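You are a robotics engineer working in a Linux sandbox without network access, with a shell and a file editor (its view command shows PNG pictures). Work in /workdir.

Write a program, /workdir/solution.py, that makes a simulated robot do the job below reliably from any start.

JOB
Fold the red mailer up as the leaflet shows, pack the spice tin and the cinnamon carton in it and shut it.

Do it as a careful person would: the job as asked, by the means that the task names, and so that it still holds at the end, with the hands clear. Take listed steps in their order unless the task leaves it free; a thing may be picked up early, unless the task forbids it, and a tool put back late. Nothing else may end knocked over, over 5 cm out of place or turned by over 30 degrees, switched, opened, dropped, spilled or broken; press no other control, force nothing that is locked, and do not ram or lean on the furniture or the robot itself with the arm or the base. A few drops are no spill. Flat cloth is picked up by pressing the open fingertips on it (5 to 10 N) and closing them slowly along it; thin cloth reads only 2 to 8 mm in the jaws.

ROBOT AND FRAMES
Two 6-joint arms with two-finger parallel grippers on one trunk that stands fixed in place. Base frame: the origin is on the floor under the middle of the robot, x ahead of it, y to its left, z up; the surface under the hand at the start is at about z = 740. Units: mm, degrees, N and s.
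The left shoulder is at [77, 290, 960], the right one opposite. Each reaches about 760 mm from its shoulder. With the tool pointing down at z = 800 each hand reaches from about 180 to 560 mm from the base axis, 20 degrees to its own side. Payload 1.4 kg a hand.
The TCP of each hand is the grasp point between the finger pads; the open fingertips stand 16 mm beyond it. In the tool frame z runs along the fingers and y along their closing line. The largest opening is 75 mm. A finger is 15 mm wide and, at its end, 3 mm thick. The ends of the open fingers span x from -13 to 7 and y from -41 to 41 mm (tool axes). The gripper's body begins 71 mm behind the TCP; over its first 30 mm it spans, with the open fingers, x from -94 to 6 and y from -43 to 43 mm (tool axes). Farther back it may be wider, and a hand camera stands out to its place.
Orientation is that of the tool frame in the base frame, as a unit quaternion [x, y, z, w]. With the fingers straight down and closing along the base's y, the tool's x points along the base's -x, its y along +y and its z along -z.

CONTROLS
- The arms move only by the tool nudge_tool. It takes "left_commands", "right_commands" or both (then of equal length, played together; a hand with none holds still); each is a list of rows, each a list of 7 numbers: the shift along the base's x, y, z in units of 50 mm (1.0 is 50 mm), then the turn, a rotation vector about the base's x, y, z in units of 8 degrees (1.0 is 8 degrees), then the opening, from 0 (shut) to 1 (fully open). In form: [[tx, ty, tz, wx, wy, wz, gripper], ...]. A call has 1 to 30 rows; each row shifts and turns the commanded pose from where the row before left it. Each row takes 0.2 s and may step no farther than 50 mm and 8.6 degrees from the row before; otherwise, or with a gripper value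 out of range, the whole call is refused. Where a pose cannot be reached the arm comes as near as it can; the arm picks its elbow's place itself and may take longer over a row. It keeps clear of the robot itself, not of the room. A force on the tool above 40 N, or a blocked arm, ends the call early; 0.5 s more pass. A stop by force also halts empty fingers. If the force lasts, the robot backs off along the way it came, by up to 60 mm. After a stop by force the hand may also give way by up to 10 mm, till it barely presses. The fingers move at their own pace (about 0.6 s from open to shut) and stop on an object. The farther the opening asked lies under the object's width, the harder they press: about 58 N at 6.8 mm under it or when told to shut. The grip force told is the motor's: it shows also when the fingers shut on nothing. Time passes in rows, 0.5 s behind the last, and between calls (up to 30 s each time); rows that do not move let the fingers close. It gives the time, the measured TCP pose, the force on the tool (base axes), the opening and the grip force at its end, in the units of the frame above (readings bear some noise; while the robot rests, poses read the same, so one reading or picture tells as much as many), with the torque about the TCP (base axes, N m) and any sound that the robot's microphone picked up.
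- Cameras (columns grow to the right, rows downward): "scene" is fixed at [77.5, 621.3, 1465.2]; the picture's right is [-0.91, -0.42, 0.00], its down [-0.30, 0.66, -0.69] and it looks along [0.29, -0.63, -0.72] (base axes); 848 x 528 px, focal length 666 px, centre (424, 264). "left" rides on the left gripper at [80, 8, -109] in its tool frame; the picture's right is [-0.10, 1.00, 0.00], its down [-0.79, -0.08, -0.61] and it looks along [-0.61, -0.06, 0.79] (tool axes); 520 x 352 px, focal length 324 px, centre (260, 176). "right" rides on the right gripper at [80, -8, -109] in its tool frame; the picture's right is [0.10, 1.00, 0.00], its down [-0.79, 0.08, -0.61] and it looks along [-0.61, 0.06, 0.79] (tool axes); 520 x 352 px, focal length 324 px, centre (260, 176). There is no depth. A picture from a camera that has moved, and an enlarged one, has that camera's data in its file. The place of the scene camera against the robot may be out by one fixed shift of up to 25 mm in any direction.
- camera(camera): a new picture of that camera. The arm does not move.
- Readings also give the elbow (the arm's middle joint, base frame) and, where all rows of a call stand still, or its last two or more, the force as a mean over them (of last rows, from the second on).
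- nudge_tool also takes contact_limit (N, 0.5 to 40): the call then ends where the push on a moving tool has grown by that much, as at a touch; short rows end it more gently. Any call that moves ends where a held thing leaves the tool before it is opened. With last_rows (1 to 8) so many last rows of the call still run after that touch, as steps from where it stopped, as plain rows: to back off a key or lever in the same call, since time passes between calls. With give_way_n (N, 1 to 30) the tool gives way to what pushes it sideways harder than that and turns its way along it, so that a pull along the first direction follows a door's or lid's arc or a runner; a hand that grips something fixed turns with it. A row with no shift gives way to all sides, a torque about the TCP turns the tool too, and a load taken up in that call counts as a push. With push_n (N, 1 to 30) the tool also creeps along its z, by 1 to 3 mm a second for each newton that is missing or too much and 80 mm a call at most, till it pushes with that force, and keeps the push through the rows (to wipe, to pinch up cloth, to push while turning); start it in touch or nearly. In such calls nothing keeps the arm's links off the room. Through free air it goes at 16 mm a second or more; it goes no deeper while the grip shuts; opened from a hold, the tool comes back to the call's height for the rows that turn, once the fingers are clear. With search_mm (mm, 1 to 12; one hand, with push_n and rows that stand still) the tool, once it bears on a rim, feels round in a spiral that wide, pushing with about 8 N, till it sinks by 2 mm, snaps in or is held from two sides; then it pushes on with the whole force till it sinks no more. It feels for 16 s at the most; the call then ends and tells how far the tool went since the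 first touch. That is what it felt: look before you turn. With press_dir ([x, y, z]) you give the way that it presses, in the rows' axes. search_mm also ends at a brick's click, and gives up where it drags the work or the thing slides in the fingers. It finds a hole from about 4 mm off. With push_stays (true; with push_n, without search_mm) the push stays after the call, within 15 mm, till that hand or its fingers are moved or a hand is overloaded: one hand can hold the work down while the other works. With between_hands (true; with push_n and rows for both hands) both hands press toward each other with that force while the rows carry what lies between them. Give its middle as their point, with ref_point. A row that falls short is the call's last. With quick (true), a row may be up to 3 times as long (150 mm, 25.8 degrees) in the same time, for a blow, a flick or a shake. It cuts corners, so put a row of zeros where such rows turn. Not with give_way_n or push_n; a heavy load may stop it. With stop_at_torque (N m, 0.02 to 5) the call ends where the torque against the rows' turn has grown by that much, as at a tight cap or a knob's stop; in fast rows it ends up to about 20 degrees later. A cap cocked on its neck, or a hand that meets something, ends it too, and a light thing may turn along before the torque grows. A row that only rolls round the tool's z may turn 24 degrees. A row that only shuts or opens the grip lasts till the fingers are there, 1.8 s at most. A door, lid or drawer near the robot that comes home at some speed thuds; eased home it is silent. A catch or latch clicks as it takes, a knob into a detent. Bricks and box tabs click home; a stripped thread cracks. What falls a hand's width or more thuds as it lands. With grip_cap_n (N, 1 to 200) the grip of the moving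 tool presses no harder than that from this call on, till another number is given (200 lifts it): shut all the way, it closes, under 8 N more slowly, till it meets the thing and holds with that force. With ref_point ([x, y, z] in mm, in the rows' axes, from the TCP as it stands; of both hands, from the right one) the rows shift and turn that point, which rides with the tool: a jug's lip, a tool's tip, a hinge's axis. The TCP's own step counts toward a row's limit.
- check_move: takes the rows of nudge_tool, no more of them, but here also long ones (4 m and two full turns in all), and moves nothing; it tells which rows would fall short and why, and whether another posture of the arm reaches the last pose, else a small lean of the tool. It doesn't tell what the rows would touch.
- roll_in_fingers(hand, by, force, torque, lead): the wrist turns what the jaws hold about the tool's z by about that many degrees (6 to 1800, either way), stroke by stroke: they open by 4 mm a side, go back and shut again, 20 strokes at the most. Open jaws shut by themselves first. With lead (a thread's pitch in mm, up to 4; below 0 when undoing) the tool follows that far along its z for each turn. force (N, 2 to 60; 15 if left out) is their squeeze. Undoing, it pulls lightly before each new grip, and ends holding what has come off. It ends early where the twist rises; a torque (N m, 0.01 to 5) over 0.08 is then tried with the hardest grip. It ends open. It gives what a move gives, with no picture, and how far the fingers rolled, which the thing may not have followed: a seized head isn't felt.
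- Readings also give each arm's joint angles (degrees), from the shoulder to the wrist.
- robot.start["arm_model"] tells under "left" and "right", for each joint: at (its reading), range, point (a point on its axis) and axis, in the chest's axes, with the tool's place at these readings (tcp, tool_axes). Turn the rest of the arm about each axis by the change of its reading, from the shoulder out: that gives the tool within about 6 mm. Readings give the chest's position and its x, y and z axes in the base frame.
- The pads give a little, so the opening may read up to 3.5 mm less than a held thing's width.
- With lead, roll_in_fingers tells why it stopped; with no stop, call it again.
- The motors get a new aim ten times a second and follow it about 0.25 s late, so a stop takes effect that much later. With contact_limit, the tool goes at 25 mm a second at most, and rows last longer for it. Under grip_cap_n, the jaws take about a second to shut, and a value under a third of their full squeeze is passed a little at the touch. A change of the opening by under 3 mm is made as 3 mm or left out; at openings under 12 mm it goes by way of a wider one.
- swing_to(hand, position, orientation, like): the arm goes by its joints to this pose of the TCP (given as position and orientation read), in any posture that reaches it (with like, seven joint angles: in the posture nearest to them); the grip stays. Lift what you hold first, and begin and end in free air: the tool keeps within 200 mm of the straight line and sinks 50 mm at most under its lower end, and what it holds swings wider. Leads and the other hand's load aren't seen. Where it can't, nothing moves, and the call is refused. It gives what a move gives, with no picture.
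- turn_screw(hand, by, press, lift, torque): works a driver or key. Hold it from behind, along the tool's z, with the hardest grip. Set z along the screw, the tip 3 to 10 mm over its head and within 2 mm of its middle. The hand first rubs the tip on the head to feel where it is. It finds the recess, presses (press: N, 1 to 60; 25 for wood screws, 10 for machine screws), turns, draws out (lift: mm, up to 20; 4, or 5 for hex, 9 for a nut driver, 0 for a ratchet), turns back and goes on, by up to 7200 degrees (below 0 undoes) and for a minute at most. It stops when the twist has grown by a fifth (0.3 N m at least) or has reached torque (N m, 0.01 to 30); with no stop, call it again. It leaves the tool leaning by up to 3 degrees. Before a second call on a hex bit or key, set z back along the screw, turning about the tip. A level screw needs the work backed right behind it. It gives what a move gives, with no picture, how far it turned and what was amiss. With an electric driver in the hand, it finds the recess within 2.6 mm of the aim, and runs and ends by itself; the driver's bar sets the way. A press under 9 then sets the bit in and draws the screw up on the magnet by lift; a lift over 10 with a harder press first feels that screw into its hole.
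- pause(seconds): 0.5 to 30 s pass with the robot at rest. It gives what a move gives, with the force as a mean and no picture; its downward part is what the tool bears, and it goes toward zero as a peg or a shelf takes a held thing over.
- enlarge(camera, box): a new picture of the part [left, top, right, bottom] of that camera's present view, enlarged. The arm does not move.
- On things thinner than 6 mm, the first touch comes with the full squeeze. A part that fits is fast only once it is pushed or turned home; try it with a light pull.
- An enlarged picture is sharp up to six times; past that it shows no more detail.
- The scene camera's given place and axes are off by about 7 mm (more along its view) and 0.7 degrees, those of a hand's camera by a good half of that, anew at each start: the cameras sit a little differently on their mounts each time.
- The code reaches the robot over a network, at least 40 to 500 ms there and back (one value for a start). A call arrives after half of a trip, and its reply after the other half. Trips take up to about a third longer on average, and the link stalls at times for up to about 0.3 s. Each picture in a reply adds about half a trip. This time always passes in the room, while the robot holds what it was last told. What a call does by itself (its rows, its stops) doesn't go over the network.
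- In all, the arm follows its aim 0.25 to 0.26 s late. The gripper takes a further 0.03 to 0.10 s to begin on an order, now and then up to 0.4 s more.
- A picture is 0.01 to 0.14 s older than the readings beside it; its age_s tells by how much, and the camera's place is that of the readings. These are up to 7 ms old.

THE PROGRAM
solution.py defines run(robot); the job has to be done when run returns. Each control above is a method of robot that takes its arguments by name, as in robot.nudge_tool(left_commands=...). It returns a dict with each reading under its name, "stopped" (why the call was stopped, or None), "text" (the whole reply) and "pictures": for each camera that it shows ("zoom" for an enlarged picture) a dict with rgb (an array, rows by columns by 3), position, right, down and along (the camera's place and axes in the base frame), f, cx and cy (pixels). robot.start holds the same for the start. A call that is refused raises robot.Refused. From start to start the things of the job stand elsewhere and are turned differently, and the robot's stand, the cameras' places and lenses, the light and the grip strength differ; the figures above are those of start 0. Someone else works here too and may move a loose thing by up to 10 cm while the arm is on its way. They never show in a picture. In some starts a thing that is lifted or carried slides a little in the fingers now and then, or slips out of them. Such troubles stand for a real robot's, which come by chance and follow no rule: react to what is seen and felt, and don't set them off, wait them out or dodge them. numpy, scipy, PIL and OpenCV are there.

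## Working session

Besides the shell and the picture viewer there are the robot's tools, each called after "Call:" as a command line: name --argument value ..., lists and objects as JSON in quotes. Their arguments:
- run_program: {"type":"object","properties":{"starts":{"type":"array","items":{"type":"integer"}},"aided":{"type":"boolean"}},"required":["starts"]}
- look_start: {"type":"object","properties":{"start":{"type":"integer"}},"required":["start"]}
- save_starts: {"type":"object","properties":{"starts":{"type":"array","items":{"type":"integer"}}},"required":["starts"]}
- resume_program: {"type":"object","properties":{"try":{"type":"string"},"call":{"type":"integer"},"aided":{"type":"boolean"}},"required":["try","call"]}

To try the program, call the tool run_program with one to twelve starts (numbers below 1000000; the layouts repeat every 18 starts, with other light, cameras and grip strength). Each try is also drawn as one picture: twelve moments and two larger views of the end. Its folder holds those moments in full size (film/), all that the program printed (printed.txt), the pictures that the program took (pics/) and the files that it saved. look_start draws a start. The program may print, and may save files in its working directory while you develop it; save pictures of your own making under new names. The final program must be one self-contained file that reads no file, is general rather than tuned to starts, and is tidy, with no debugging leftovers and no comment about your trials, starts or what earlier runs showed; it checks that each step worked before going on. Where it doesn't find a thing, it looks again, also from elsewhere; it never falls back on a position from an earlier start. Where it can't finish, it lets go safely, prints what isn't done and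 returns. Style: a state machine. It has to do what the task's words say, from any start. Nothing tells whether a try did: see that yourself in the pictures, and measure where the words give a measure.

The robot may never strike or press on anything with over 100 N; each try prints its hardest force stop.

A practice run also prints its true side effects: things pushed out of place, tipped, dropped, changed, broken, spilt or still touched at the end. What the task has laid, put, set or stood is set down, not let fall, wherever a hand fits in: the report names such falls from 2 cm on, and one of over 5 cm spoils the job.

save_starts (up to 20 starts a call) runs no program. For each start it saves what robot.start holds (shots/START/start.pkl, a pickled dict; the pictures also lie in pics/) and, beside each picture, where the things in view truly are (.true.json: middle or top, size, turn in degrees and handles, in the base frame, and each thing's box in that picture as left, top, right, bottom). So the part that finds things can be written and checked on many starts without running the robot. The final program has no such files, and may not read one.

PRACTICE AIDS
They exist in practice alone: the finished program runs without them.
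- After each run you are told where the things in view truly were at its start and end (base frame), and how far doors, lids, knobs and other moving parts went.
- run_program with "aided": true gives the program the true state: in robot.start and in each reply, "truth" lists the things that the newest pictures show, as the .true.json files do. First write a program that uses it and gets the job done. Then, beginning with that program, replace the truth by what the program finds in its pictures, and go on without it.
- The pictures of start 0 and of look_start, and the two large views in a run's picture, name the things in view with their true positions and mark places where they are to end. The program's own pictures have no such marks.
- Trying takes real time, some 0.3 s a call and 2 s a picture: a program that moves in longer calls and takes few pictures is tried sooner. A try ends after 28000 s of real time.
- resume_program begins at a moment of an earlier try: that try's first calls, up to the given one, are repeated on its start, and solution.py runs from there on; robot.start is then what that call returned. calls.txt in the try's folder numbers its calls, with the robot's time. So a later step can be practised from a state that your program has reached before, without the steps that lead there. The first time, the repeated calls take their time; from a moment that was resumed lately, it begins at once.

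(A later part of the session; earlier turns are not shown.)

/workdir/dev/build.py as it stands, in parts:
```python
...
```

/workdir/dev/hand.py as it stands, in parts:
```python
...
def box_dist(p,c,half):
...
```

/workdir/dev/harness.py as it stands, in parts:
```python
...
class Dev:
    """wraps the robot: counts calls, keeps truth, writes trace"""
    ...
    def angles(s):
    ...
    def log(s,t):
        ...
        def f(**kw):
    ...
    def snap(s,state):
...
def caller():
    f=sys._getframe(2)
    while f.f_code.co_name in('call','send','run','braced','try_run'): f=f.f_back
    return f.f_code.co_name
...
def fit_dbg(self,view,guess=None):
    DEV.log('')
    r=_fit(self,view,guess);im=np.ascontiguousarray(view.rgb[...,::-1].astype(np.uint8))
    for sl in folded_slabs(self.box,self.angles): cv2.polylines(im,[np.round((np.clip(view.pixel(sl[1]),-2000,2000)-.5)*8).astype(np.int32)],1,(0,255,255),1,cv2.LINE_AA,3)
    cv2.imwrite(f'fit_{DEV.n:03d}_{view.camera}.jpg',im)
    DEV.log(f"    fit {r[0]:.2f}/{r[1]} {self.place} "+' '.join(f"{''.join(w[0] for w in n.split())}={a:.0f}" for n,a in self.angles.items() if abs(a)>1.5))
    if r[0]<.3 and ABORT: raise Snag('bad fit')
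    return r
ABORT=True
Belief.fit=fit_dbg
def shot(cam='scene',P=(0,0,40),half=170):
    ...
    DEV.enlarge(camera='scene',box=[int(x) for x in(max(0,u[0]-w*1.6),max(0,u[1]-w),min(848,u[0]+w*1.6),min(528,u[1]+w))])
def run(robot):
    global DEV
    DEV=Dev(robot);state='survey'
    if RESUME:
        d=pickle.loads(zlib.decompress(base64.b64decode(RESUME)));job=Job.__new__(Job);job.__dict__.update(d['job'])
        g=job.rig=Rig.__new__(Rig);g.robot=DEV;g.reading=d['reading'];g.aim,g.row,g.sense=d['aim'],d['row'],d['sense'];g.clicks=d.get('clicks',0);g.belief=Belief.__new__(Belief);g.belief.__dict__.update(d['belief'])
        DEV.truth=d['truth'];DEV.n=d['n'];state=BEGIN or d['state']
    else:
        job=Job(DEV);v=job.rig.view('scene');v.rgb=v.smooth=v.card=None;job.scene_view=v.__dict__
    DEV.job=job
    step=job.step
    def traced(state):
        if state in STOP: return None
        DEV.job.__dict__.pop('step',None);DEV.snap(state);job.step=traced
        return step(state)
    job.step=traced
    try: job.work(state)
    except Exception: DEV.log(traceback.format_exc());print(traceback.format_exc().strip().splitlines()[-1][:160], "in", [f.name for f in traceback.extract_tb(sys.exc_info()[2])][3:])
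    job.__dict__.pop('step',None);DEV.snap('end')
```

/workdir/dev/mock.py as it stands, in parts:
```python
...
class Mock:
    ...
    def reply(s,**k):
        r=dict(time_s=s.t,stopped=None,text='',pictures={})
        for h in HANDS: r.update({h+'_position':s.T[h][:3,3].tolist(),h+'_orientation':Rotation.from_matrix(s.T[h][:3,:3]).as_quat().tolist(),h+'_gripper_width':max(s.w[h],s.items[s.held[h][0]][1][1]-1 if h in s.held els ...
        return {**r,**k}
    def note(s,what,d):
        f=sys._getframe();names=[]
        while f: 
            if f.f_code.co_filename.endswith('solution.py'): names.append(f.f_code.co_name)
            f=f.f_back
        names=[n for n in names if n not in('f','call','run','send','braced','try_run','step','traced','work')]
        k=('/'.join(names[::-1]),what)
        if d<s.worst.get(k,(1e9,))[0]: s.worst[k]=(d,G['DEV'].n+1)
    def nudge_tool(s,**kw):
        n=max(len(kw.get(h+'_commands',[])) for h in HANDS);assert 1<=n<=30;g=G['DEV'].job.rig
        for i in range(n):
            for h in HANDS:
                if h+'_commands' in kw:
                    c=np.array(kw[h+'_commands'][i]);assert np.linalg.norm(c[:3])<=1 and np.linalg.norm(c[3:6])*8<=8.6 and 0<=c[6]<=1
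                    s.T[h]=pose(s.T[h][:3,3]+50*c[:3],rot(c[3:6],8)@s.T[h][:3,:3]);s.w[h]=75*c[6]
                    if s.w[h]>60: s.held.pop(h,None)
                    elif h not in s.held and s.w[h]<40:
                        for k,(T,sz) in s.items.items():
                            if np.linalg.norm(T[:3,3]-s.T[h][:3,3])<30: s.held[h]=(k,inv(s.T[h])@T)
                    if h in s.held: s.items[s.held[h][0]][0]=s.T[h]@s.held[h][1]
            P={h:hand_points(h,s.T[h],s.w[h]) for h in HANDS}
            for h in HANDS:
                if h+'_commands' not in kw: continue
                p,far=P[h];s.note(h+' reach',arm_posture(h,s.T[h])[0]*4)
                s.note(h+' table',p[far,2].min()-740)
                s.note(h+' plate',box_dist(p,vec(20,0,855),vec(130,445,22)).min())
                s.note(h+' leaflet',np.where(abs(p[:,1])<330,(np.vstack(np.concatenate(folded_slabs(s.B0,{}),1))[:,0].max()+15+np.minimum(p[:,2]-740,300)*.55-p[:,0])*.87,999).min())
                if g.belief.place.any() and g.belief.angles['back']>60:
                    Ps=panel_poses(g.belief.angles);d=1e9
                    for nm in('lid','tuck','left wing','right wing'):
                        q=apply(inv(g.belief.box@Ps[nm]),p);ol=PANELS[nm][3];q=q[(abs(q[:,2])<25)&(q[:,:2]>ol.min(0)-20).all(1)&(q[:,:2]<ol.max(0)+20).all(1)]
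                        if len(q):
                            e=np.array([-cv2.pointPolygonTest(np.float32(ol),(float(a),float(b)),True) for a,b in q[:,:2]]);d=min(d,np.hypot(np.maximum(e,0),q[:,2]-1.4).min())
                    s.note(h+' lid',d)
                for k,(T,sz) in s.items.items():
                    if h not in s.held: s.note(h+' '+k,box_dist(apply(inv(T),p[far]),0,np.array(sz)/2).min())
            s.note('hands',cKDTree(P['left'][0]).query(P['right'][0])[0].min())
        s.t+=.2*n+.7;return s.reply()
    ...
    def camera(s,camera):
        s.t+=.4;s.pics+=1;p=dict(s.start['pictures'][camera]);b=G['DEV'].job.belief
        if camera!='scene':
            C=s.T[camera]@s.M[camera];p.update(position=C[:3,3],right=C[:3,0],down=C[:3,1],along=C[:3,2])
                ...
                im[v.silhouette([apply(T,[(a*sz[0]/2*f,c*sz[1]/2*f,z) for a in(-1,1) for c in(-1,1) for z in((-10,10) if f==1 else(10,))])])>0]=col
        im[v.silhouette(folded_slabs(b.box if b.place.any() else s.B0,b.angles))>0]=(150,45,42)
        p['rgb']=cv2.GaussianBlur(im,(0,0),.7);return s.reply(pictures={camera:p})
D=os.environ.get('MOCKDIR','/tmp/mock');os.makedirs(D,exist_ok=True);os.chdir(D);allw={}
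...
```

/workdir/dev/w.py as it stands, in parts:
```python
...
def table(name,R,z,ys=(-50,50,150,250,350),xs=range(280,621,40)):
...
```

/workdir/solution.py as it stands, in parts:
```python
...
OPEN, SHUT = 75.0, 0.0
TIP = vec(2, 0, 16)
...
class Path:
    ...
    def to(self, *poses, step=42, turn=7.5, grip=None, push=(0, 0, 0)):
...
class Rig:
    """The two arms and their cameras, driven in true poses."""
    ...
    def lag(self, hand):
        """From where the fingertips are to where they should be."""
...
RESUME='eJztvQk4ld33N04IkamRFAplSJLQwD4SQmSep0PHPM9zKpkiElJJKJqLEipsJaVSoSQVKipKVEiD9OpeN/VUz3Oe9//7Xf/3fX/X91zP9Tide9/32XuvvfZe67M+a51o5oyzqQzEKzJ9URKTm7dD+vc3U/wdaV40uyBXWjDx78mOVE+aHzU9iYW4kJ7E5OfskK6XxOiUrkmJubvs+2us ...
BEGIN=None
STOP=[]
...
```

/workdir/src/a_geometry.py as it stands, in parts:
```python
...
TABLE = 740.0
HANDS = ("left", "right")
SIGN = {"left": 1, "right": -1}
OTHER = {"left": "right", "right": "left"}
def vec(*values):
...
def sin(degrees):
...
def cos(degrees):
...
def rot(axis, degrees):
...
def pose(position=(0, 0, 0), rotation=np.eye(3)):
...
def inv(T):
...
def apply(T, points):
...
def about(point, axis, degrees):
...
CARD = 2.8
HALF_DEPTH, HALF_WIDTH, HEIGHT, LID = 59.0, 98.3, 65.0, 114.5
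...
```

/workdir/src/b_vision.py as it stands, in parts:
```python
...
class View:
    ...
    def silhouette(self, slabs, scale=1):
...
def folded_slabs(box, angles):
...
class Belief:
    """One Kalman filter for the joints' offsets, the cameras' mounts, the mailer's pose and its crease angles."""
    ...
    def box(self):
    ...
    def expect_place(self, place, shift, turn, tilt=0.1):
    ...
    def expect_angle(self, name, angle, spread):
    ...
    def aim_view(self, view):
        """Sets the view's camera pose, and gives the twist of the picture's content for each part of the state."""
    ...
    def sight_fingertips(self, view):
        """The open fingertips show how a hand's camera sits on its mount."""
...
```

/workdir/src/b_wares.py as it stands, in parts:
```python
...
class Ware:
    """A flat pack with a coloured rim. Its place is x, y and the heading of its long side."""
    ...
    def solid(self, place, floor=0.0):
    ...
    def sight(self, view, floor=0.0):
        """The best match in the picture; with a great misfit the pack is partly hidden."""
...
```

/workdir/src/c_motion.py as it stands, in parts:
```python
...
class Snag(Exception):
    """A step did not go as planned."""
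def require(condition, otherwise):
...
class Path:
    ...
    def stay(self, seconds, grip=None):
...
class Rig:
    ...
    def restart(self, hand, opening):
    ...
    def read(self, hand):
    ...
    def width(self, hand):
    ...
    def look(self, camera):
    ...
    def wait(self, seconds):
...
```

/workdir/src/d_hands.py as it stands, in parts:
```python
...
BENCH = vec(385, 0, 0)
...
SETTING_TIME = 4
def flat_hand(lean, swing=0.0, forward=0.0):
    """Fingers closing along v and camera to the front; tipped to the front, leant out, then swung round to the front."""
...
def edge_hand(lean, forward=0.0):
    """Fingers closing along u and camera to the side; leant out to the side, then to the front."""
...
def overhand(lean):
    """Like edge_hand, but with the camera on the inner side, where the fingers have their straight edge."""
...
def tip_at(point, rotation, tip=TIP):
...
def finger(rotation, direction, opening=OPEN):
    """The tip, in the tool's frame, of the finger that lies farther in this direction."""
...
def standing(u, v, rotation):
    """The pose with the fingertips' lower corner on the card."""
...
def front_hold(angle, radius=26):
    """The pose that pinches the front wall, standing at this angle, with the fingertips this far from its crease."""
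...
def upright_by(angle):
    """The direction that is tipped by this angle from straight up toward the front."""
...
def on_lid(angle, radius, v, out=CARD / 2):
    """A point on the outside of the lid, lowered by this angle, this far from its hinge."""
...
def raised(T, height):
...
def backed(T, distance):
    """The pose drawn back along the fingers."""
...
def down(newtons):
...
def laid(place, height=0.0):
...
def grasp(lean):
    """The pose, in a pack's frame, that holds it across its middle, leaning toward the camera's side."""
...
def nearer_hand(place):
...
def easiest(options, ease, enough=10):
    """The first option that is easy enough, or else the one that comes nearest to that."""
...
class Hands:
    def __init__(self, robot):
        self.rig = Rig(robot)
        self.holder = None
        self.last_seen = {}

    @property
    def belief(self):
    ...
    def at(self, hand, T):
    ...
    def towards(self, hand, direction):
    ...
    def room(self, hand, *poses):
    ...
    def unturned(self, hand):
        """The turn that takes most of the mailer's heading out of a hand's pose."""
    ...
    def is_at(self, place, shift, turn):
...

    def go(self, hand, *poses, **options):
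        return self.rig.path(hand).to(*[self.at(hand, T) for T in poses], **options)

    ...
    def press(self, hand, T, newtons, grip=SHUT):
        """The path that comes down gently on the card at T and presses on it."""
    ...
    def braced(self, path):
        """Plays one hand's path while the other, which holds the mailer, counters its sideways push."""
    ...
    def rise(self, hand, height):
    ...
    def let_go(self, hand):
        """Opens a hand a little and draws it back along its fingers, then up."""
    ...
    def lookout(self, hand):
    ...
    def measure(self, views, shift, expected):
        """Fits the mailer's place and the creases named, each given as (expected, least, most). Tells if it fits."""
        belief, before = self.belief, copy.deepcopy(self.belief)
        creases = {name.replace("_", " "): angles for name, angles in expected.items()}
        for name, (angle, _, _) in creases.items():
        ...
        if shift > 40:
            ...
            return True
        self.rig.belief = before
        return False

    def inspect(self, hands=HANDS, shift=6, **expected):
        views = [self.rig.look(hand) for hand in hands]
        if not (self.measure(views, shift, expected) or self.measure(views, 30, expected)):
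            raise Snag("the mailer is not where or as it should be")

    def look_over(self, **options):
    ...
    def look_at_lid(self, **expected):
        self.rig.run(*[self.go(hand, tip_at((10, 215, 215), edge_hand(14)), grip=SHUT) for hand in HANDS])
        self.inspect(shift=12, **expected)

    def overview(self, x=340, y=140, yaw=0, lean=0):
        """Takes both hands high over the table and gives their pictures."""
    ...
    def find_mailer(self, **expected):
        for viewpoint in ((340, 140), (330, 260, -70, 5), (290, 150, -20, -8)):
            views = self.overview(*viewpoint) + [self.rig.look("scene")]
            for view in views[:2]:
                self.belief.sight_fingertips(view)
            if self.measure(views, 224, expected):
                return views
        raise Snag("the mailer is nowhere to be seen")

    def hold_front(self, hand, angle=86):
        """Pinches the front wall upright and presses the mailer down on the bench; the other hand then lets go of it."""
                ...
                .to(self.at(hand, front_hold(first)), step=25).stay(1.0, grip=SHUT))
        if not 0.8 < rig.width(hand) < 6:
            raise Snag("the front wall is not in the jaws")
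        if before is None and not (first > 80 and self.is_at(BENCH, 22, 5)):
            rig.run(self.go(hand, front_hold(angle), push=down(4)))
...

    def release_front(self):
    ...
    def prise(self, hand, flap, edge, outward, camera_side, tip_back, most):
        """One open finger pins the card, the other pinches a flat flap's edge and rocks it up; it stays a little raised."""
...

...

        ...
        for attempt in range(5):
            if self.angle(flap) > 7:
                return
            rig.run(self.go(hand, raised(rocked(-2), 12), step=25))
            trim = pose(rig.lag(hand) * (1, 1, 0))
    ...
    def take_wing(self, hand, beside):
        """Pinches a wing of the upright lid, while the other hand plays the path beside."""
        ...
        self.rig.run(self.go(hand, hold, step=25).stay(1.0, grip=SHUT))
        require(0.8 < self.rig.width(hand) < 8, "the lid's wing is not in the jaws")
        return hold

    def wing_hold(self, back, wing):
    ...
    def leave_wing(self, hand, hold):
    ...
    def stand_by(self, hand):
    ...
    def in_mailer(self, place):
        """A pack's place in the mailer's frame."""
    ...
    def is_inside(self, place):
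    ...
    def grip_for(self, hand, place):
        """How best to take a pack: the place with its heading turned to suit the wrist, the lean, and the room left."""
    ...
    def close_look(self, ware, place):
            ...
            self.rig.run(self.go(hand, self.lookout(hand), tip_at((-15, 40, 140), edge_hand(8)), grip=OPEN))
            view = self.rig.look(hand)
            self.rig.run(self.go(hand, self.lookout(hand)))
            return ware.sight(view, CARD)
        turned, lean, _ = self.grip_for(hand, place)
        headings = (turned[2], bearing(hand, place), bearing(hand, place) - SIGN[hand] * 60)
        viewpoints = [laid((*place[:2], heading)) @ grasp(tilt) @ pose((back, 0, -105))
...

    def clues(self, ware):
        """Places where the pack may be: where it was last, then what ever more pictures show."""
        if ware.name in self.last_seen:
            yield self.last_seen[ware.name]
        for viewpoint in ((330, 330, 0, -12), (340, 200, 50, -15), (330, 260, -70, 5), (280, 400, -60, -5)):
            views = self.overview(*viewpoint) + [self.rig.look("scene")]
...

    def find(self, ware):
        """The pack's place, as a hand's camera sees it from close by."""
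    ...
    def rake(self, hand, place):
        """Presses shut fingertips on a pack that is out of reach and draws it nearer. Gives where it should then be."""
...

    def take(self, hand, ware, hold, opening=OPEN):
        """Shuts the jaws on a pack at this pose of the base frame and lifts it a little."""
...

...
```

```bash
cd /workdir; python3 - <<'E'
p='src/d_hands.py';s=open(p).read()
def rep(a,b):
    global s
    assert s.count(a)==1,(s.count(a),a);s=s.replace(a,b)
rep('''        self.holder = None
        self.last_seen = {}
''','''        self.holder = self.load = None
        self.last_seen, self.set_in = {}, set()
''')
rep('''        belief, before = self.belief, copy.deepcopy(self.belief)
''','''        belief, before = self.belief, (self.belief.state.copy(), self.belief.cov.copy())
''')
rep('''        self.rig.belief = before
        return False
''','''        belief.state, belief.cov = before
        for view in views:
            belief.aim_view(view)
        return False
''')
rep('''        if not (self.measure(views, shift, expected) or self.measure(views, 30, expected)):
            raise Snag("the mailer is not where or as it should be")
''','''        require(self.measure(views, shift, expected) or self.measure(views, 30, expected), "the mailer is not where it should be")
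''')
rep('''tip_at((10, 215, 215), edge_hand(14)), grip=SHUT) for hand in HANDS])''','''tip_at((10, 150, 230), edge_hand(22)), grip=OPEN) for hand in HANDS])''')
rep('''            views = self.overview(*viewpoint) + [self.rig.look("scene")]
            for view in views[:2]:
                self.belief.sight_fingertips(view)
            if self.measure(views, 224, expected):
                return views
''','''            if self.measure(self.overview(*viewpoint) + [self.rig.look("scene")], 224, expected):
                return
''')
rep('''        if not 0.8 < rig.width(hand) < 6:
            raise Snag("the front wall is not in the jaws")
''','''        require(self.has_card(hand), "the front wall is not in the jaws")
''')
rep('''        require(0.8 < self.rig.width(hand) < 8, "the lid's wing is not in the jaws")''','''        require(self.has_card(hand), "the lid's wing is not in the jaws")''')
rep('''    def go(self, hand, *poses, **options):''','''    def has_card(self, hand):
        return 0.8 < self.rig.width(hand) < 8

    def go(self, hand, *poses, **options):''')
rep('''            if self.angle(flap) > 7:
                return
''','''            if self.angle(flap) > (7 if attempt else 14):
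                return
''')
rep('''            view = self.rig.look(hand)
            self.rig.run(self.go(hand, self.lookout(hand)))
            return ware.sight(view, CARD)
''','''            view = self.rig.look(hand)
            self.rig.run(self.go(hand, self.lookout(hand)))
            self.measure([view], 6, {})
            return ware.sight(view, CARD)
''')
rep('''        if ware.name in self.last_seen:
            yield self.last_seen[ware.name]
''','''        if ware.name in self.last_seen:
            yield self.last_seen[ware.name]
''')
i=s.index('    def take(self, hand, ware')
s=s[:i]+'''    def fetch(self, ware):
        """Finds a pack and, where it lies too far out, draws it within reach. Gives its place and the hand to take it."""
        for _ in range(4):
            place = self.find(ware)
            hand = nearer_hand(place)
            if place[0] < 450 or self.is_inside(place) or self.grip_for(hand, place)[2] > 4:
                return place, hand
            self.last_seen[ware.name] = self.rake(hand, place)
        raise Snag(f"the {ware.name} is out of reach")

    def has_ware(self, hand, ware):
        return abs(self.rig.width(hand) - ware.width) < 7

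    def take(self, hand, ware, hold, opening=OPEN):
        """Shuts the jaws on a pack at this pose of the base frame and lifts it a little."""
        rig = self.rig
        self.set_in.discard(ware.name)
        rig.run(self.swing(hand, backed(hold, 45), grip=opening).to(hold, step=10))
        require(rig.lag(hand)[2] > -8, f"a finger came down on the {ware.name}")
        rig.run(rig.path(hand).stay(1.4, grip=SHUT), grip_cap_n=20)
        self.load = (hand, ware, hold)
        self.carry(rig.path(hand).to(raised(hold, 22), step=10))

    def carry(self, path):
        hand, ware, _ = self.load
        try:
            self.rig.run(path, carrying=True)
        finally:
            tool = self.rig.tool(hand)
            self.last_seen[ware.name] = vec(*tool[:2, 3], np.degrees(np.arctan2(-tool[0, 1], tool[1, 1])))
        require(self.has_ware(hand, ware), f"the {ware.name} is not in the jaws")

    def set_down(self, T, spread):
        """Lowers the pack until it bears, opens the jaws by this much and draws them out along the fingers."""
        rig, (hand, ware, _) = self.rig, self.load
        self.carry(rig.path(hand).to(T, step=5, push=down(3)).stay(0.4))
        self.load = None
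        rig.run(rig.path(hand).stay(0.8, grip=rig.width(hand) + spread).to(backed(T, 25), step=8).to(backed(T, 70), step=15), grip_cap_n=200)

    def put_back(self):
        """Returns a pack that is still in the jaws to where it was taken from."""
        if self.load and self.has_ware(*self.load[:2]):
            hand, _, hold = self.load
            self.rig.restart(hand, SHUT)
            over = [raised(T, TABLE + 115 - T[2, 3]) for T in (self.rig.tool(hand), hold)]
            self.carry(self.rig.path(hand).to(*over, raised(hold, 12), step=20))
            self.set_down(hold, 12)
        self.load = None
'''
open(p,'w').write(s)
E
cat > src/e_job.py <<'E'


# ---------------------------------------------------------------- the job

STEPS = {
    "survey": "find the mailer",
    "clear_way": "clear the way to the bench",
    "prise_wing": "prise the blank off the table",
    "raise_back": "raise the back wall",
    "stand_back": "stand the back wall up",
    "centre": "bring the mailer to the bench",
    "crease_back": "crease the back wall",
    "lean_back": "ease the lid back",
    "raise_front": "raise the front wall",
    "right_ears": "fold the right ears in",
    "left_ears": "fold the left ears in",
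    "left_wall": "lock the left wall",
    "right_wall": "lock the right wall",
    "pack_carton": "pack the cinnamon carton",
    "pack_tin": "pack the spice tin",
    "fold_tuck": "fold the tuck flap",
    "right_wing": "fold the lid's right wing",
    "left_wing": "fold the lid's left wing",
    "lower_lid": "lower the lid",
    "tuck_in": "tuck the flap in",
    "press_lid": "press the lid shut",
}
TRIES = 6


class Job(Hands):
    """The state machine. A state does one of the STEPS and checks it; it gives the next state where that is out of turn."""

    def __init__(self, robot):
        super().__init__(robot)
        self.state, self.visits = "survey", dict.fromkeys(STEPS, 0)
        self.worker, self.table_edge, self.creased = "left", np.inf, False

    @property
    def bench(self):
        """Where the mailer is first carried, with its flat front wall still on the table."""
        return vec(max(405, self.table_edge + 130), 0, 0)

    # ------------------------------------------------------------ making room

    def survey(self):
        for view in self.overview():
            self.belief.sight_fingertips(view)
        self.belief.expect_place((380, 0, 0), 40, 10)
        self.find_mailer()

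    def clearance(self, ware, place):
        """How far a pack keeps from the ground that the blank and the fingers sweep on the way to the bench."""
        rim = ware.solid(place)[0]
        rim = np.vstack([rim, (rim + np.roll(rim, 1, 0)) / 2])
        stops = [(stop, 233) for stop in np.linspace(self.belief.place, self.bench, 5)] + [(self.bench, 258), (BENCH, 258)]
        return min((abs(apply(inv(laid(stop)), rim)[:, :2] - middle) - half).max(1).min()
                   for stop, span in stops for middle, half in (((-27, 0), (97, 150)), ((0, 0), (60, span))))

    def parking(self, ware, hand, place, lean):
        """The nearest free place on the table where this hand can set a pack down and take it up again."""
        others = [seen for name, seen in self.last_seen.items() if name != ware.name]

        def ease(spot):
            u, v = apply(inv(self.belief.box), ware.solid(spot)[0])[:, :2].T
            free = min(self.clearance(ware, spot) - 35, abs(v).min() - 205, *[np.hypot(*(spot - other)[:2]) - 120 for other in others])
            return min(free, room(hand, laid(spot) @ grasp(lean)), room(hand, laid(spot, 45) @ grasp(lean))) if free > 0 else free

        spots = [vec(x, SIGN[hand] * y, heading)
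                 for x in np.arange(max(self.table_edge + 60, 260), max(place[0], 520) + 1, 20)
                 for y in np.arange(max(abs(place[1]), 400), 240, -20)
                 for heading in (place[2], place[2] - 30, place[2] + 30, place[2] - 60, place[2] + 60)]
        return easiest(sorted(spots, key=lambda spot: np.linalg.norm(spot - place)), ease)

    def clear_way(self):
        """Moves the tin and the carton aside where they lie in the way of the folding."""
        self.table_edge = min(self.table_edge, *[solid[..., 0].min() for solid in folded_slabs(self.belief.box, {})])
        for ware in WARES:
            hand = nearer_hand(self.find(ware))
            if self.clearance(ware, self.last_seen[ware.name]) < 25:
                place, hand = self.fetch(ware)
                place, lean, _ = self.grip_for(hand, place)
                spot = self.parking(ware, hand, place, lean)
                self.take(hand, ware, laid(place) @ grasp(lean))
                self.carry(self.rig.path(hand).to(laid(spot, 16) @ grasp(lean), step=20))
                self.set_down(laid(spot) @ grasp(lean), 20)
                require(self.clearance(ware, self.find(ware)) > 10, f"the {ware.name} is still in the way")
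            self.rig.run(self.stand_by(hand))

    # ------------------------------------------------------------ the back wall

    def draw_near(self):
        """Both hands press lightly on the floor and draw the blank toward the robot."""
        spot, pull = standing(-5, 68, edge_hand(33)), pose(-50 * X)
        self.rig.run(*[self.press(hand, spot, 6).to(pull @ self.at(hand, spot), step=6, push=down(6) - 3 * X).stay(0.2)
                       .to(pull @ self.at(hand, raised(spot, 60))) for hand in HANDS])
        self.belief.expect_place(self.belief.place - (35, 0, 0), 20, 5)
        self.look_over(shift=20)

    def prise_wing(self):
        hand = min(HANDS, key=lambda side: np.linalg.norm(self.at(side, pose((190, 143, 0)))[:2, 3] - (77, SIGN[side] * 290)))
        self.worker = hand
        self.rig.run(*[self.swing(side, self.at(side, tip_at((-10, 130, 150), self.unturned(side) @ edge_hand(15)))) for side in HANDS])
        for tip_back in (5, 12, 20):
            if self.room(hand, *[tip_at((190, 110, 12), flat_hand(-rock, 0, tip_back)) for rock in (0, 22)]) > 5:
                return self.prise(hand, hand + " wing", vec(190, 143.3, 0), Y, -X, tip_back, 40)
        self.draw_near()
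        return "prise_wing"

    def raise_back(self):
        """The lower open finger slides under the raised wing and swings the lid and the back wall up."""
        rig, hand, holder = self.rig, self.worker, OTHER[self.worker]
        fan = next((f for f in (0, 10, 20, 30, 40) if self.room(hand, tip_at((195, 100, 32), flat_hand(54, 0, f))) > 12), 48)

        def scoop(angle, v, z=0):
            rotation = rot(Y, -0.35 * angle) @ flat_hand(54, 0, fan * (1 - angle / 130))
            return tip_at((HALF_DEPTH + 133 * cos(angle), v, z + 133 * sin(angle)), rotation, finger(rotation, -Z))

        rig.run(self.go(hand, scoop(0, 156, 70), scoop(0, 156, 15), grip=OPEN),
                self.press(holder, standing(-25, 55, self.unturned(holder) @ edge_hand(28)), 14))
        rig.run(self.go(hand, scoop(0, 154, 3), step=5).to(self.at(hand, scoop(0, 130, 3)), self.at(hand, scoop(0, 102, 6)), step=8))
        rig.run(self.go(hand, scoop(8, 96), scoop(18, 90), scoop(30, 85), step=12))
        rig.run(self.go(hand, *[scoop(angle, 85) for angle in (45, 60, 72, 84, 94)], step=30).stay(1.5))
        rig.run(self.go(hand, *[scoop(angle, 85) for angle in (76, 56, 36)], scoop(36, 170)))
        rig.run(self.rise(holder, 60), self.go(hand, tip_at((90, 190, 150), flat_hand(40, 20))))
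        self.look_over(shift=12, back=(45, 0, 72), lid=(5, -8, 32), **{hand + " wing": (20, 0, 60)})
        return None if self.angle("back") > 28 else "prise_wing"

    def bend_back(self, newtons):
        """A fingertip behind the lid bends the back wall over the floor, then presses on the wall itself with this force."""
        rig, hand, holder = self.rig, self.worker, OTHER[self.worker]
        first = self.angle("back") - 18

        def behind(angle, v=65, radius=None, swings=None, lean=50):
            swing = np.interp(angle, (first, 135), swings or (first_swing, last_swing))
            radius = radius or np.interp(angle, (30, 70, 100, 135), (110, 125, 125, 90))
            return tip_at((HALF_DEPTH + radius * cos(angle), v, radius * sin(angle)), flat_hand(lean, swing))

        first_swing = easiest((0, 15, 30, 45), lambda s: self.room(hand, *[behind(first, v, None, (s, s)) for v in (65, 175)]))
        last_swing = easiest((0, -15, -30, -45), lambda s: self.room(hand, behind(150, 65, None, (s, s))))
        stand = easiest([standing(-8, 188, rot(Z, s) @ edge_hand(38)) for s in (0, 10, -10, 20, -20, 30, -30)],
                        lambda T: self.room(holder, T, raised(T, 70)))
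        rig.run(self.go(hand, tip_at((50, 190, 140), flat_hand(30, first_swing)), behind(first, 175), grip=SHUT),
                self.press(holder, stand, 22, grip=OPEN))
        path = self.go(hand, *[behind(angle) for angle in np.linspace(first, 135, 7)], step=30)
        if newtons:
            path.to(self.at(hand, behind(133, 72, 50, lean=56)), step=10, push=down(5)).stay(0.4)
            self.braced(path.to(self.at(hand, behind(146, 72, 53, lean=56)), push=self.towards(hand, newtons * vec(-0.15, 0, -1))))
            rig.wait(6)
            way_out = [behind(angle, 78, 50, lean=62) for angle in (115, 92, 66)] + [behind(62, 185, 56, lean=62)]
            self.braced(self.go(hand, behind(140, 72, 53, lean=56), push=down(6)).to(*[self.at(hand, T) for T in way_out], step=20))
        else:
            self.braced(path)
            rig.wait(1)
            self.braced(self.go(hand, *[behind(angle) for angle in (120, 105, 85, 64)], behind(64, 180)))
        rig.run(self.rise(holder, 60), self.go(hand, tip_at((60, 210, 130), flat_hand(40, first_swing))))
        self.look_over(shift=12, back=(85 if newtons else 70, 0, 100), lid=(5, -8, 32), **{hand + " wing": (25, 0, 60)},
                       **{side + " back ear": (-8, -40, 8) for side in HANDS if newtons})

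    def stand_back(self):
        self.bend_back(0)
        return None if self.angle("back") > 58 else "stand_back"

    def centre(self):
        """Carries the mailer by a wing to where both hands can work on it."""
        rig, hand, other = self.rig, self.worker, OTHER[self.worker]
        hold = self.take_wing(hand, self.go(other, tip_at((-50, 200, 170), self.unturned(other) @ edge_hand(10))))
        start = self.at(hand, raised(hold, 18))
        self.belief.expect_place(self.bench, 20, 8)
        rig.run(rig.path(hand).to(start, step=10).to(self.at(hand, raised(hold, 18)), step=15, turn=3).stay(0.4),
                rig.path(other).stay(0.2).to(self.at(other, tip_at((-50, 200, 170), edge_hand(10))), step=15, turn=3), carrying=True)
        rig.run(self.go(hand, hold, step=6).stay(0.4))
        self.leave_wing(hand, hold)
        self.look_over(shift=20, back=(self.angle("back"), 52, 92), lid=(self.angle("lid"), -8, 32), **{hand + " wing": (20, 0, 60)})
        if not self.is_at(self.bench, 14, 5):
            return "centre"
        return "raise_front" if self.creased else None

    def crease_back(self):
        """The side walls only roll over the back ears once the back wall has lost most of its spring."""
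        if not self.is_at(self.bench, 25, 8):
            return "centre"
        self.bend_back(21)
        return None if self.angle("back") > 78 or self.visits["crease_back"] > 2 else "crease_back"

    def lean_back(self):
        """Straightens the raised wing and eases the lid back, both out of the way of the work on the walls."""
        rig, hand, holder = self.rig, self.worker, OTHER[self.worker]
        self.take_wing(hand, self.press(holder, standing(-20, 188, edge_hand(38)), 14, grip=OPEN))
        leant = tip_at((122, 108, 118), edge_hand(55, 8))
        rig.run(self.go(hand, self.wing_hold(95, -10), step=15).stay(0.6).stay(0.6, grip=OPEN).to(self.at(hand, leant), step=20)
                .stay(0.4).to(self.at(hand, pose(-30 * X) @ leant), step=20))
        self.leave_wing(hand, pose(-30 * X) @ leant)
        rig.run(self.rise(holder, 60))
        self.look_over(back=(72, 56, 100), **{hand + " wing": (0, -24, 40)})
        self.creased = True
        return None if self.angle(hand + " wing") < 14 or self.visits["lean_back"] > 2 else "lean_back"

    # ------------------------------------------------------------ the front wall, the ears and the side walls

    def scoop_front(self, hand, holder):
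        """One open finger slides under the prised front wall and swings it up, while the other hand pins the floor."""
        self.rig.run(self.press(holder, standing(-15, 58, edge_hand(40)), 24))
        self.prise(hand, "front", vec(-124, 60, 0), -X, Y, 20, 28)
        rotation = easiest([edge_hand(25, forward) for forward in (42, 36, 30)],
                           lambda R: self.room(hand, tip_at((-134, 58, 5), R, finger(R, -X))))

        def behind(angle, radius):
            return tip_at((-HALF_DEPTH - radius * cos(angle), 58, radius * sin(angle)), rotation, finger(rotation, -X))

        path = self.go(hand, raised(behind(4, 74), 50), raised(behind(4, 74), 10)).to(self.at(hand, behind(4, 72)), step=5)
        path.to(self.at(hand, behind(5, 56)), step=8)
        for angle in (18, 35, 52, 70, 84, 96):
            path.to(self.at(hand, behind(angle, np.interp(angle, (18, 60), (53, 48)))), step=6,
                    push=self.towards(hand, min(4 + angle / 9, 9) * vec(sin(angle), 0, cos(angle))))
        self.braced(path.stay(1.6))
        self.braced(self.go(hand, behind(70, 50), behind(45, 52), front_hold(70, 28), grip=66, step=12))
        self.rig.run(self.rise(holder, 90))

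    def raise_front(self):
        rig, hand, other = self.rig, "left", "right"
        if self.angle("front") < 40:
            if not self.is_at(self.bench, 28, 9):
                return "centre"
            self.scoop_front(hand, other)
            self.belief.expect_angle("front", 70, 5)
        else:
            rig.run(self.go(hand, self.lookout(hand), raised(front_hold(self.angle("front")), 70), grip=66))
        rig.run(self.go(hand, front_hold(self.angle("front")), push=down(4)).stay(1.0, grip=SHUT))
        require(self.has_card(hand), "the front wall is not in the jaws")
        rig.run(self.go(hand, front_hold(92), front_hold(104), push=down(5)),
                self.go(other, backed(raised(front_hold(86), 70), 60), self.lookout(other)))
        rig.wait(3)
        self.belief.expect_place(BENCH, 8, 3)
        self.belief.expect_angle("front", 86, 0.5)
        rig.run(self.go(hand, front_hold(86), push=down(3), step=10).to(self.at(hand, front_hold(86)), push=down(18)))
        self.holder = hand
        self.inspect([other], 8, back=(72, 56, 96))

    def fold_ears(self, hand):
        """A fingertip bends both ears of one side well past square."""
        rig = self.rig
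        self.hold_front(OTHER[hand])
        for wall, end in (("front", -1), ("back", 1)):
            def behind(angle, radius=43, gap=4):
                sway = np.interp(angle, (20, 60, 100, 130), (6, 0, 2, 10)) if wall == "back" else 0
                swing = np.interp(angle, (10, 120), (10, 42) if wall == "back" else (0, 18))
                hinge, radius = vec(end * HALF_DEPTH + sway, 95, 31), radius - 5 * (angle > 110)
                return tip_at(hinge + radius * vec(-end * sin(angle), cos(angle), 0) + gap * vec(end * cos(angle), sin(angle), 0),
                              flat_hand(57, swing))

            start = behind(0, 40, 36 if wall == "front" else 50)
            path = self.go(hand, pose((0, 60, 30)) @ start, grip=SHUT).to(self.at(hand, start), step=30)
            for angle in (10, 35, 60, 80, 100, 122, 145):
                path.to(self.at(hand, behind(angle)), step=14, push=self.towards(hand, -3 * vec(end * cos(angle), sin(angle), 0)))
            rig.run(path)
            rig.wait(SETTING_TIME)
            blocked = np.linalg.norm(rig.lag(hand)) > 18
            rig.run(self.go(hand, behind(115), behind(85), behind(65, 44, 20), tip_at((end * 10, 185, 50), flat_hand(57, 10))))
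            require(not blocked, f"the {hand} {wall} ear does not give")
        ears = [f"{hand} {wall} ear" for wall in ("front", "back")]
        rig.run(self.go(hand, self.lookout(hand)))
        self.inspect([hand], back=(72, 56, 96), **dict.fromkeys(ears, (88, 0, 100)))
        return None if min(map(self.angle, ears)) > 50 else hand + "_ears"

    def right_ears(self):
        return self.fold_ears("right")

    def left_ears(self):
        return self.fold_ears("left")

    def prop_back(self, hand):
        """Pushes the back wall upright."""
        def behind(u, v=85):
            return tip_at((u, v, 34), flat_hand(67, 2))

        self.rig.run(self.go(hand, raised(behind(60, 205), 50), behind(104, 170), behind(104), grip=SHUT)
                     .to(self.at(hand, behind(62)), step=12, push=self.towards(hand, -6 * X)).stay(1.0)
                     .to(self.at(hand, behind(95)), self.at(hand, behind(90, 185)), self.at(hand, raised(behind(30, 205), 40))))

    def roll_wall(self, hand):
        """Swings a side flap up and rolls it over the ears with one finger while the other keeps the outer wall upright."""
        rig, holder = self.rig, OTHER[hand]
        held = rig.row[holder][0]
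        tilted = about(self.at(holder, pose((0, HALF_WIDTH, 0)))[:3, 3], SIGN[hand] * self.belief.box[:3, 0], 10) @ held

        def jaws(v, z, lean, opening):
            rotation = flat_hand(lean, 0, 22)
            return self.at(hand, tip_at((-22, v, z), rotation, finger(rotation, -Y, opening)))

        def pushing(newtons, angle):
            return self.towards(hand, newtons * vec(0, -sin(angle), cos(angle)))

        rig.run(rig.path(holder).to(held, push=down(3)).to(tilted, turn=3, push=down(3)),
                rig.path(hand).to(jaws(246, 110, 45, 0), jaws(246, 30, 45, 0), grip=SHUT).to(jaws(244, 12, 45, 0), step=10))
        rig.run(rig.path(hand).to(jaws(203, 12, 48, 0), step=12))
        rig.run(rig.path(holder).to(held, turn=3, push=down(3)).to(held, push=down(18)))
        path = rig.path(hand)
        for angle, opening in ((15, 0), (30, 0), (45, 0), (62, 58), (78, 58), (92, 58)):
            path.to(jaws(HALF_WIDTH + 105 * cos(angle), 105 * sin(angle), 50, opening), step=12, grip=opening, push=pushing(2.5, angle))
        rig.run(path)
        path = rig.path(hand)
        for roll, lean, opening, newtons in ((22, 56, 58, 4), (45, 56, 59, 5), (68, 46, 59, 5), (90, 32, 57, 4), (106, 25, 53, 4),
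                                             (122, 17, 46, 4), (137, 9, 38, 3), (152, 2, 29, 2), (163, 2, 20, 0), (172, 5, 13, 0)):
            v, z = vec(95, 66) + 44 * vec(-sin(roll), cos(roll)) + 4 * vec(cos(roll), sin(roll))
            path.to(jaws(v, z, lean, opening), step=6, turn=4, grip=opening, push=pushing(newtons, 90 + min(roll, 90)))
            if roll in (45, 90, 122, 152):
                rig.run(path)
                path = rig.path(hand)
        clicks = rig.clicks
        rig.run(path.to(jaws(90, 25, 7, 9), turn=3, grip=SHUT).stay(1.2))
        if rig.width(hand) > 13:
            rig.run(rig.path(hand).to(jaws(90, 27, 13, 9), turn=3).stay(0.8))
        rig.run(rig.path(hand).to(jaws(91, 26, 0, 9), turn=3, push=down(12)), grip_cap_n=32)
        for lean in (-7, -14, -20):
            rig.run(rig.path(hand).to(jaws(91, 26, lean, 9 - 0.4 * lean), turn=3, push=down(12)).stay(0.4))
        rig.run(rig.path(hand).to(jaws(91, 28, -8, 12), turn=3).stay(0.6, grip=36).to(jaws(78, 110, 0, 36), step=30), grip_cap_n=200)
        require(rig.clicks - clicks >= 2, f"the tabs of the {hand} wall did not click home")
        for crease in ("outer", "top", "inner", "front ear", "back ear"):
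            self.belief.expect_angle(f"{hand} {crease}", 90, 0.3)

    def left_wall(self):
        self.hold_front("right")
        self.prop_back("left")
        self.roll_wall("left")

    def right_wall(self):
        self.hold_front("left")
        self.roll_wall("right")
        self.release_front()
        self.belief.expect_angle("front", 90, 1)
        self.belief.expect_angle("back", 89, 1)

    # ------------------------------------------------------------ packing

    def extent(self, ware, place):
        """The least and the greatest u and v that a pack takes up in the mailer."""
        corners = apply(inv(self.belief.box), ware.solid(place)[0])[:, :2]
        return corners.min(0), corners.max(0)

    def pack(self, ware, front, back, way):
        """Sets a pack in the mailer along this way of (u, z, tilt), unless it already lies there between front and back."""
        rig, state = self.rig, self.state
        place, hand = self.fetch(ware)

        def holding(u, z, tilt, v=8):
            return self.at(hand, pose((u, v, z), rot(Y, -tilt) @ rot(Z, -90)) @ grasp(lean))

        if self.is_inside(place):
            (least, most), (u, v, heading) = self.extent(ware, place), self.in_mailer(place)
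            flaps_free = least[0] > -55 and max(-least[1], most[1]) < 80
            lies_well = ware.name in self.set_in and least[0] > front and most[0] < back
            if flaps_free and (lies_well or self.visits[state] > 3 or abs(heading - 90) > 35):
                return None
            lean, tilt = 14, np.interp(u, (-25, -10, 5, 30), (-10, 0, 0, 17))
            turned = (*place[:2], self.belief.place[2] + heading - 180 * (hand == "left"))
            hold = about(vec(*place[:2], TABLE + 12), self.belief.box[:3, 1], -tilt) @ laid(turned, CARD + 4) @ grasp(lean)
            rig.run(rig.path(hand).to(holding(-5, 110, 0, 30), grip=ware.width + 14))
            self.take(hand, ware, hold, ware.width + 14)
            way = way[1:]
        else:
            place, lean, _ = self.grip_for(hand, place)
            rig.run(self.swing(OTHER[hand], self.at(OTHER[hand], self.lookout(OTHER[hand])), grip=SHUT))
            self.inspect([OTHER[hand]], 8)
            self.take(hand, ware, laid(place) @ grasp(lean))
            self.carry(self.swing(hand, holding(0, 22, 0, 250), step=25))
            self.carry(rig.path(hand).to(holding(0, way[0][1], 0, 190), holding(*way[0]), step=30))
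        self.carry(rig.path(hand).to(*[holding(*point) for point in way[:-1]], step=10))
        self.set_down(holding(*way[-1]), 6)
        self.set_in.add(ware.name)
        rig.run(rig.path(hand).to(holding(-5, 120, 0, 30)))
        return state

    def pack_carton(self):
        return self.pack(CARTON, 1, 62, [(6, 92, 4), (16, 50, 12), (27, 16, 17), (30, 9, 17)])

    def pack_tin(self):
        carton = self.extent(CARTON, self.last_seen[CARTON.name])[0][0]
        u = np.clip((carton - HALF_DEPTH) / 2, -27, -22)
        return self.pack(TIN, -54, carton + 4, [(-12, 95, 0), (-20, 48, -6), (u - 4, 28, -12), (u - 2, 14, -11), (u, 7, -10)])

    # ------------------------------------------------------------ the lid

    def turning_over(self):
        return tip_at((10, 225, 165), flat_hand(25))

    def fold_tuck(self):
        """One hand pinches the upright lid while a fingertip of the other bends the tuck flap over."""
        rig, hand, holder = self.rig, "right", "left"
        hold, crease = tip_at((HALF_DEPTH, 58, 132), overhand(60)), vec(HALF_DEPTH, 25, HEIGHT + LID + CARD / 2)

        def jaws(tip, opening, forward=0):
            rotation = edge_hand(55, forward)
            return tip_at(tip, rotation, finger(rotation, -X, opening))

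        def given():
            return rig.tool(holder) @ inv(self.at(holder, hold))

        self.look_over()
        rig.run(self.go(holder, self.turning_over(), backed(hold, 105), grip=50), self.go(hand, jaws(crease + (35, 130, 46), 0), grip=SHUT))
        rig.run(self.go(holder, hold, step=25).stay(1.0, grip=SHUT))
        require(self.has_card(holder), "the lid is not in the jaws")
        rig.run(self.go(hand, jaws(crease + (35, 0, 46), 0), jaws(crease + (12, 0, 46), 0, 5), step=20))
        angle, newtons = 0, 5
        for _ in range(18):
            goal = min(angle + 20, 102)
            tip = crease + np.interp(goal, (20, 70), (45, 37)) * upright_by(goal) + 3 * upright_by(goal - 90)
            opening = max(HALF_DEPTH + 8 - tip[0], 0)
            T = self.at(hand, jaws(tip, opening, np.interp(goal, (20, 70), (5, -12))))
            self.braced(rig.path(hand).to(given() @ T, step=8, grip=opening, push=self.towards(hand, newtons * upright_by(goal + 90))))
            u, _, z = apply(inv(given() @ self.belief.box) @ rig.tool(hand), finger(T[:3, :3], -X, rig.width(hand))) - crease
            angle, before = (np.degrees(np.arctan2(-u, z)) + 90) % 360 - 86, angle
            newtons = np.clip(newtons + (14 - (angle - before)) / 8, 3, 11)
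            if angle > 92 or not 20 < np.hypot(u, z) < 62:
                break
        free = jaws(crease + (-30, 0, 60), opening, -5)
        self.braced(rig.path(hand).to(given() @ self.at(hand, free), step=12).to(self.at(hand, backed(free, 110))))
        rig.run(rig.path(holder).stay(0.6, grip=50).to(*[self.at(holder, T) for T in (backed(hold, 105), self.turning_over())]))
        self.look_at_lid(tuck=(50, 0, 100), lid=(0, -20, 20))
        return None if self.angle("tuck") > 30 else "fold_tuck"

    def fold_wing(self, hand):
        """One finger carries the wing round to the lid's front while the other stays behind the lid."""
        rig = self.rig

        def jaws(u, v, opening):
            rotation = overhand(55)
            return tip_at((u, v, 116), rotation, finger(rotation, -X, opening))

        rig.run(*[self.go(side, self.lookout(side), grip=SHUT) for side in HANDS])
        self.hold_front(OTHER[hand], 90)
        self.inspect([hand], 5, lid=(0, -12, 12))
        start = jaws(HALF_DEPTH + 30, 125, 0)
        path = self.go(hand, self.turning_over(), backed(start, 70), start, grip=SHUT)
        for angle in (0, 25, 50, 75, 100, 125, 145, 160):
            radius = np.interp(angle, (25, 60, 100, 140), (38, 35, 35, 42))
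            u, v = vec(HALF_DEPTH, 87) + radius * vec(-sin(angle), cos(angle)) + 4 * vec(cos(angle), sin(angle))
            u, opening = (min(u, HALF_DEPTH + 8), max(HALF_DEPTH + 8 - u, 0)) if angle < 160 else (48, 14)
            path.to(self.at(hand, jaws(u, v, opening)), step=10, grip=opening,
                    push=self.towards(hand, -4 * sin(min(angle * 2, 90)) * (angle < 140) * vec(cos(angle), sin(angle), 0)))
            if angle in (25, 75, 125, 160):
                rig.run(path, grip_cap_n=25)
                path = rig.path(hand)
        rig.wait(SETTING_TIME)
        free = jaws(HALF_DEPTH + 6 - OPEN, 50, OPEN)
        rig.run(self.go(hand, free, grip=OPEN, step=9).to(*[self.at(hand, T) for T in (backed(free, 120), self.turning_over())]), grip_cap_n=200)
        self.release_front()
        self.look_at_lid(lid=(0, -20, 20), **{hand + " wing": (96, 0, 120)})
        return None if self.angle(hand + " wing") > 80 else hand + "_wing"

    def right_wing(self):
        return self.fold_wing("right")

    def left_wing(self):
        return self.fold_wing("left")

    def lower_lid(self):
        """The fold between lid and tuck flap goes deep into the open jaws, which bear down on it and bend the lid over."""
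        rig, hand, first = self.rig, "left", self.angle("lid")

        def cradle(lid, gap=1, back=0):
            rotation = edge_hand(35, lid)
            return tip_at(on_lid(lid, LID + CARD / 2, 55, CARD / 2 + gap), rotation, finger(rotation, X) * Y + (6, 0, back - 71))

        rig.run(self.go(hand, raised(cradle(first, 11, 125), 10), cradle(first, 11, 125), grip=OPEN))
        rig.run(self.go(hand, cradle(first, 11, 20), step=15).to(self.at(hand, cradle(first, 3)), step=8, push=down(3)))
        for lid, newtons in ((first, 12), (12, 12), (24, 10), (36, 7), (48, 5)):
            rig.run(self.go(hand, cradle(max(lid, first)), step=8, turn=4, push=down(newtons)))
        rig.run(self.go(hand, cradle(44), push=down(2)).to(self.at(hand, cradle(26, 6, 5)), turn=4).to(self.at(hand, cradle(26, 8, 125)), step=25))
        self.look_at_lid(lid=(22, -8, 64), tuck=(54, 28, 100))
        return None if self.angle("lid") > 10 else "lower_lid"

    def lid_press(self, lid, forward=-8):
        """The pose in which the rear one of two fingers, 50 mm apart, lies on the lid."""
        rotation = edge_hand(35, forward)
        return tip_at(on_lid(lid, 80, -5), rotation, finger(rotation, X, 50) + 4 * X)

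    def tuck_in(self):
        """The jaws straddle the fold between lid and tuck flap, and squeeze the flap inward as they bring the lid down."""
        rig, hand, holder = self.rig, "left", "right"
        first, rest = self.angle("lid"), self.angle("tuck")

        def straddle(lid, tuck):
            rotation = edge_hand(35, np.clip(lid + tuck / 2 - 95, -15, 42))
            tip = on_lid(lid, LID, -8, 0) + 34 * upright_by(lid + tuck) + CARD / 2 * upright_by(lid + tuck - 90)
            opening = 68 * cos(tuck / 2) + CARD * sin(tuck / 2)
            return tip_at(tip, rotation, finger(rotation, -X, opening) + 4 * X), opening

        def backing(u, v):
            return tip_at((u, v, 42), flat_hand(67))

        start, opening = straddle(first, rest)
        rig.run(self.go(holder, self.lookout(holder), raised(backing(60, 205), 60), backing(95, 150), backing(80, 2), grip=SHUT),
                self.go(hand, raised(start, 50), grip=opening))
        rig.run(self.go(holder, backing(63, 2), step=5), self.go(hand, raised(start, 8), step=12))
        extra, backstop = np.zeros(3), rig.tool(holder)[:3, 3]
        for lid, tuck in np.maximum([(0, 0), (33, 62), (42, 72), (45, 84), (47, 96), (50, 114), (59, 114), (68, 110)], (first, rest)):
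            T, opening = straddle(lid, tuck)
            push = -self.towards(hand, (tuck - rest) / 10 * upright_by(lid + 5))
            for _ in range(4):
                given = pose((rig.tool(holder)[:3, 3] - backstop) * X)
                self.braced(rig.path(hand).to(given @ self.at(hand, T), step=6, turn=4, grip=opening, push=push + extra))
                if np.linalg.norm(rig.lag(hand)) < 3.5:
                    break
                extra = extra + 0.2 * rig.lag(hand)
        self.braced(self.go(hand, self.lid_press(73, 10), grip=50, push=down(4)))
        rig.run(self.go(hand, self.lid_press(78), step=6, push=down(5)).stay(0.4))
        rig.run(self.go(hand, self.lid_press(60), raised(self.lid_press(50), 50), step=10),
                self.go(holder, backing(80, 2), backing(95, 150), raised(backing(60, 205), 60)))
        self.look_at_lid(lid=(76, 20, 92), tuck=(90, 48, 120))
        return None if self.angle("lid") > 62 else "tuck_in"

    def press_lid(self):
        rig, hand, first = self.rig, "left", min(self.angle("lid"), 84)
        rig.run(self.go(hand, raised(self.lid_press(first), 50), raised(self.lid_press(first), 8), grip=50))
        rig.run(self.go(hand, self.lid_press(84), step=6, push=down(6)).to(self.at(hand, self.lid_press(90)), step=6, push=down(10)))
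        rig.wait(SETTING_TIME)
        rig.run(self.go(hand, self.lid_press(84), self.lid_press(76), step=3).to(self.at(hand, raised(self.lid_press(76), 60))))
        self.look_at_lid(lid=(90, 20, 92))
        if self.angle("lid") < 85:
            return "press_lid" if self.angle("lid") > 62 else "tuck_in"
        return None

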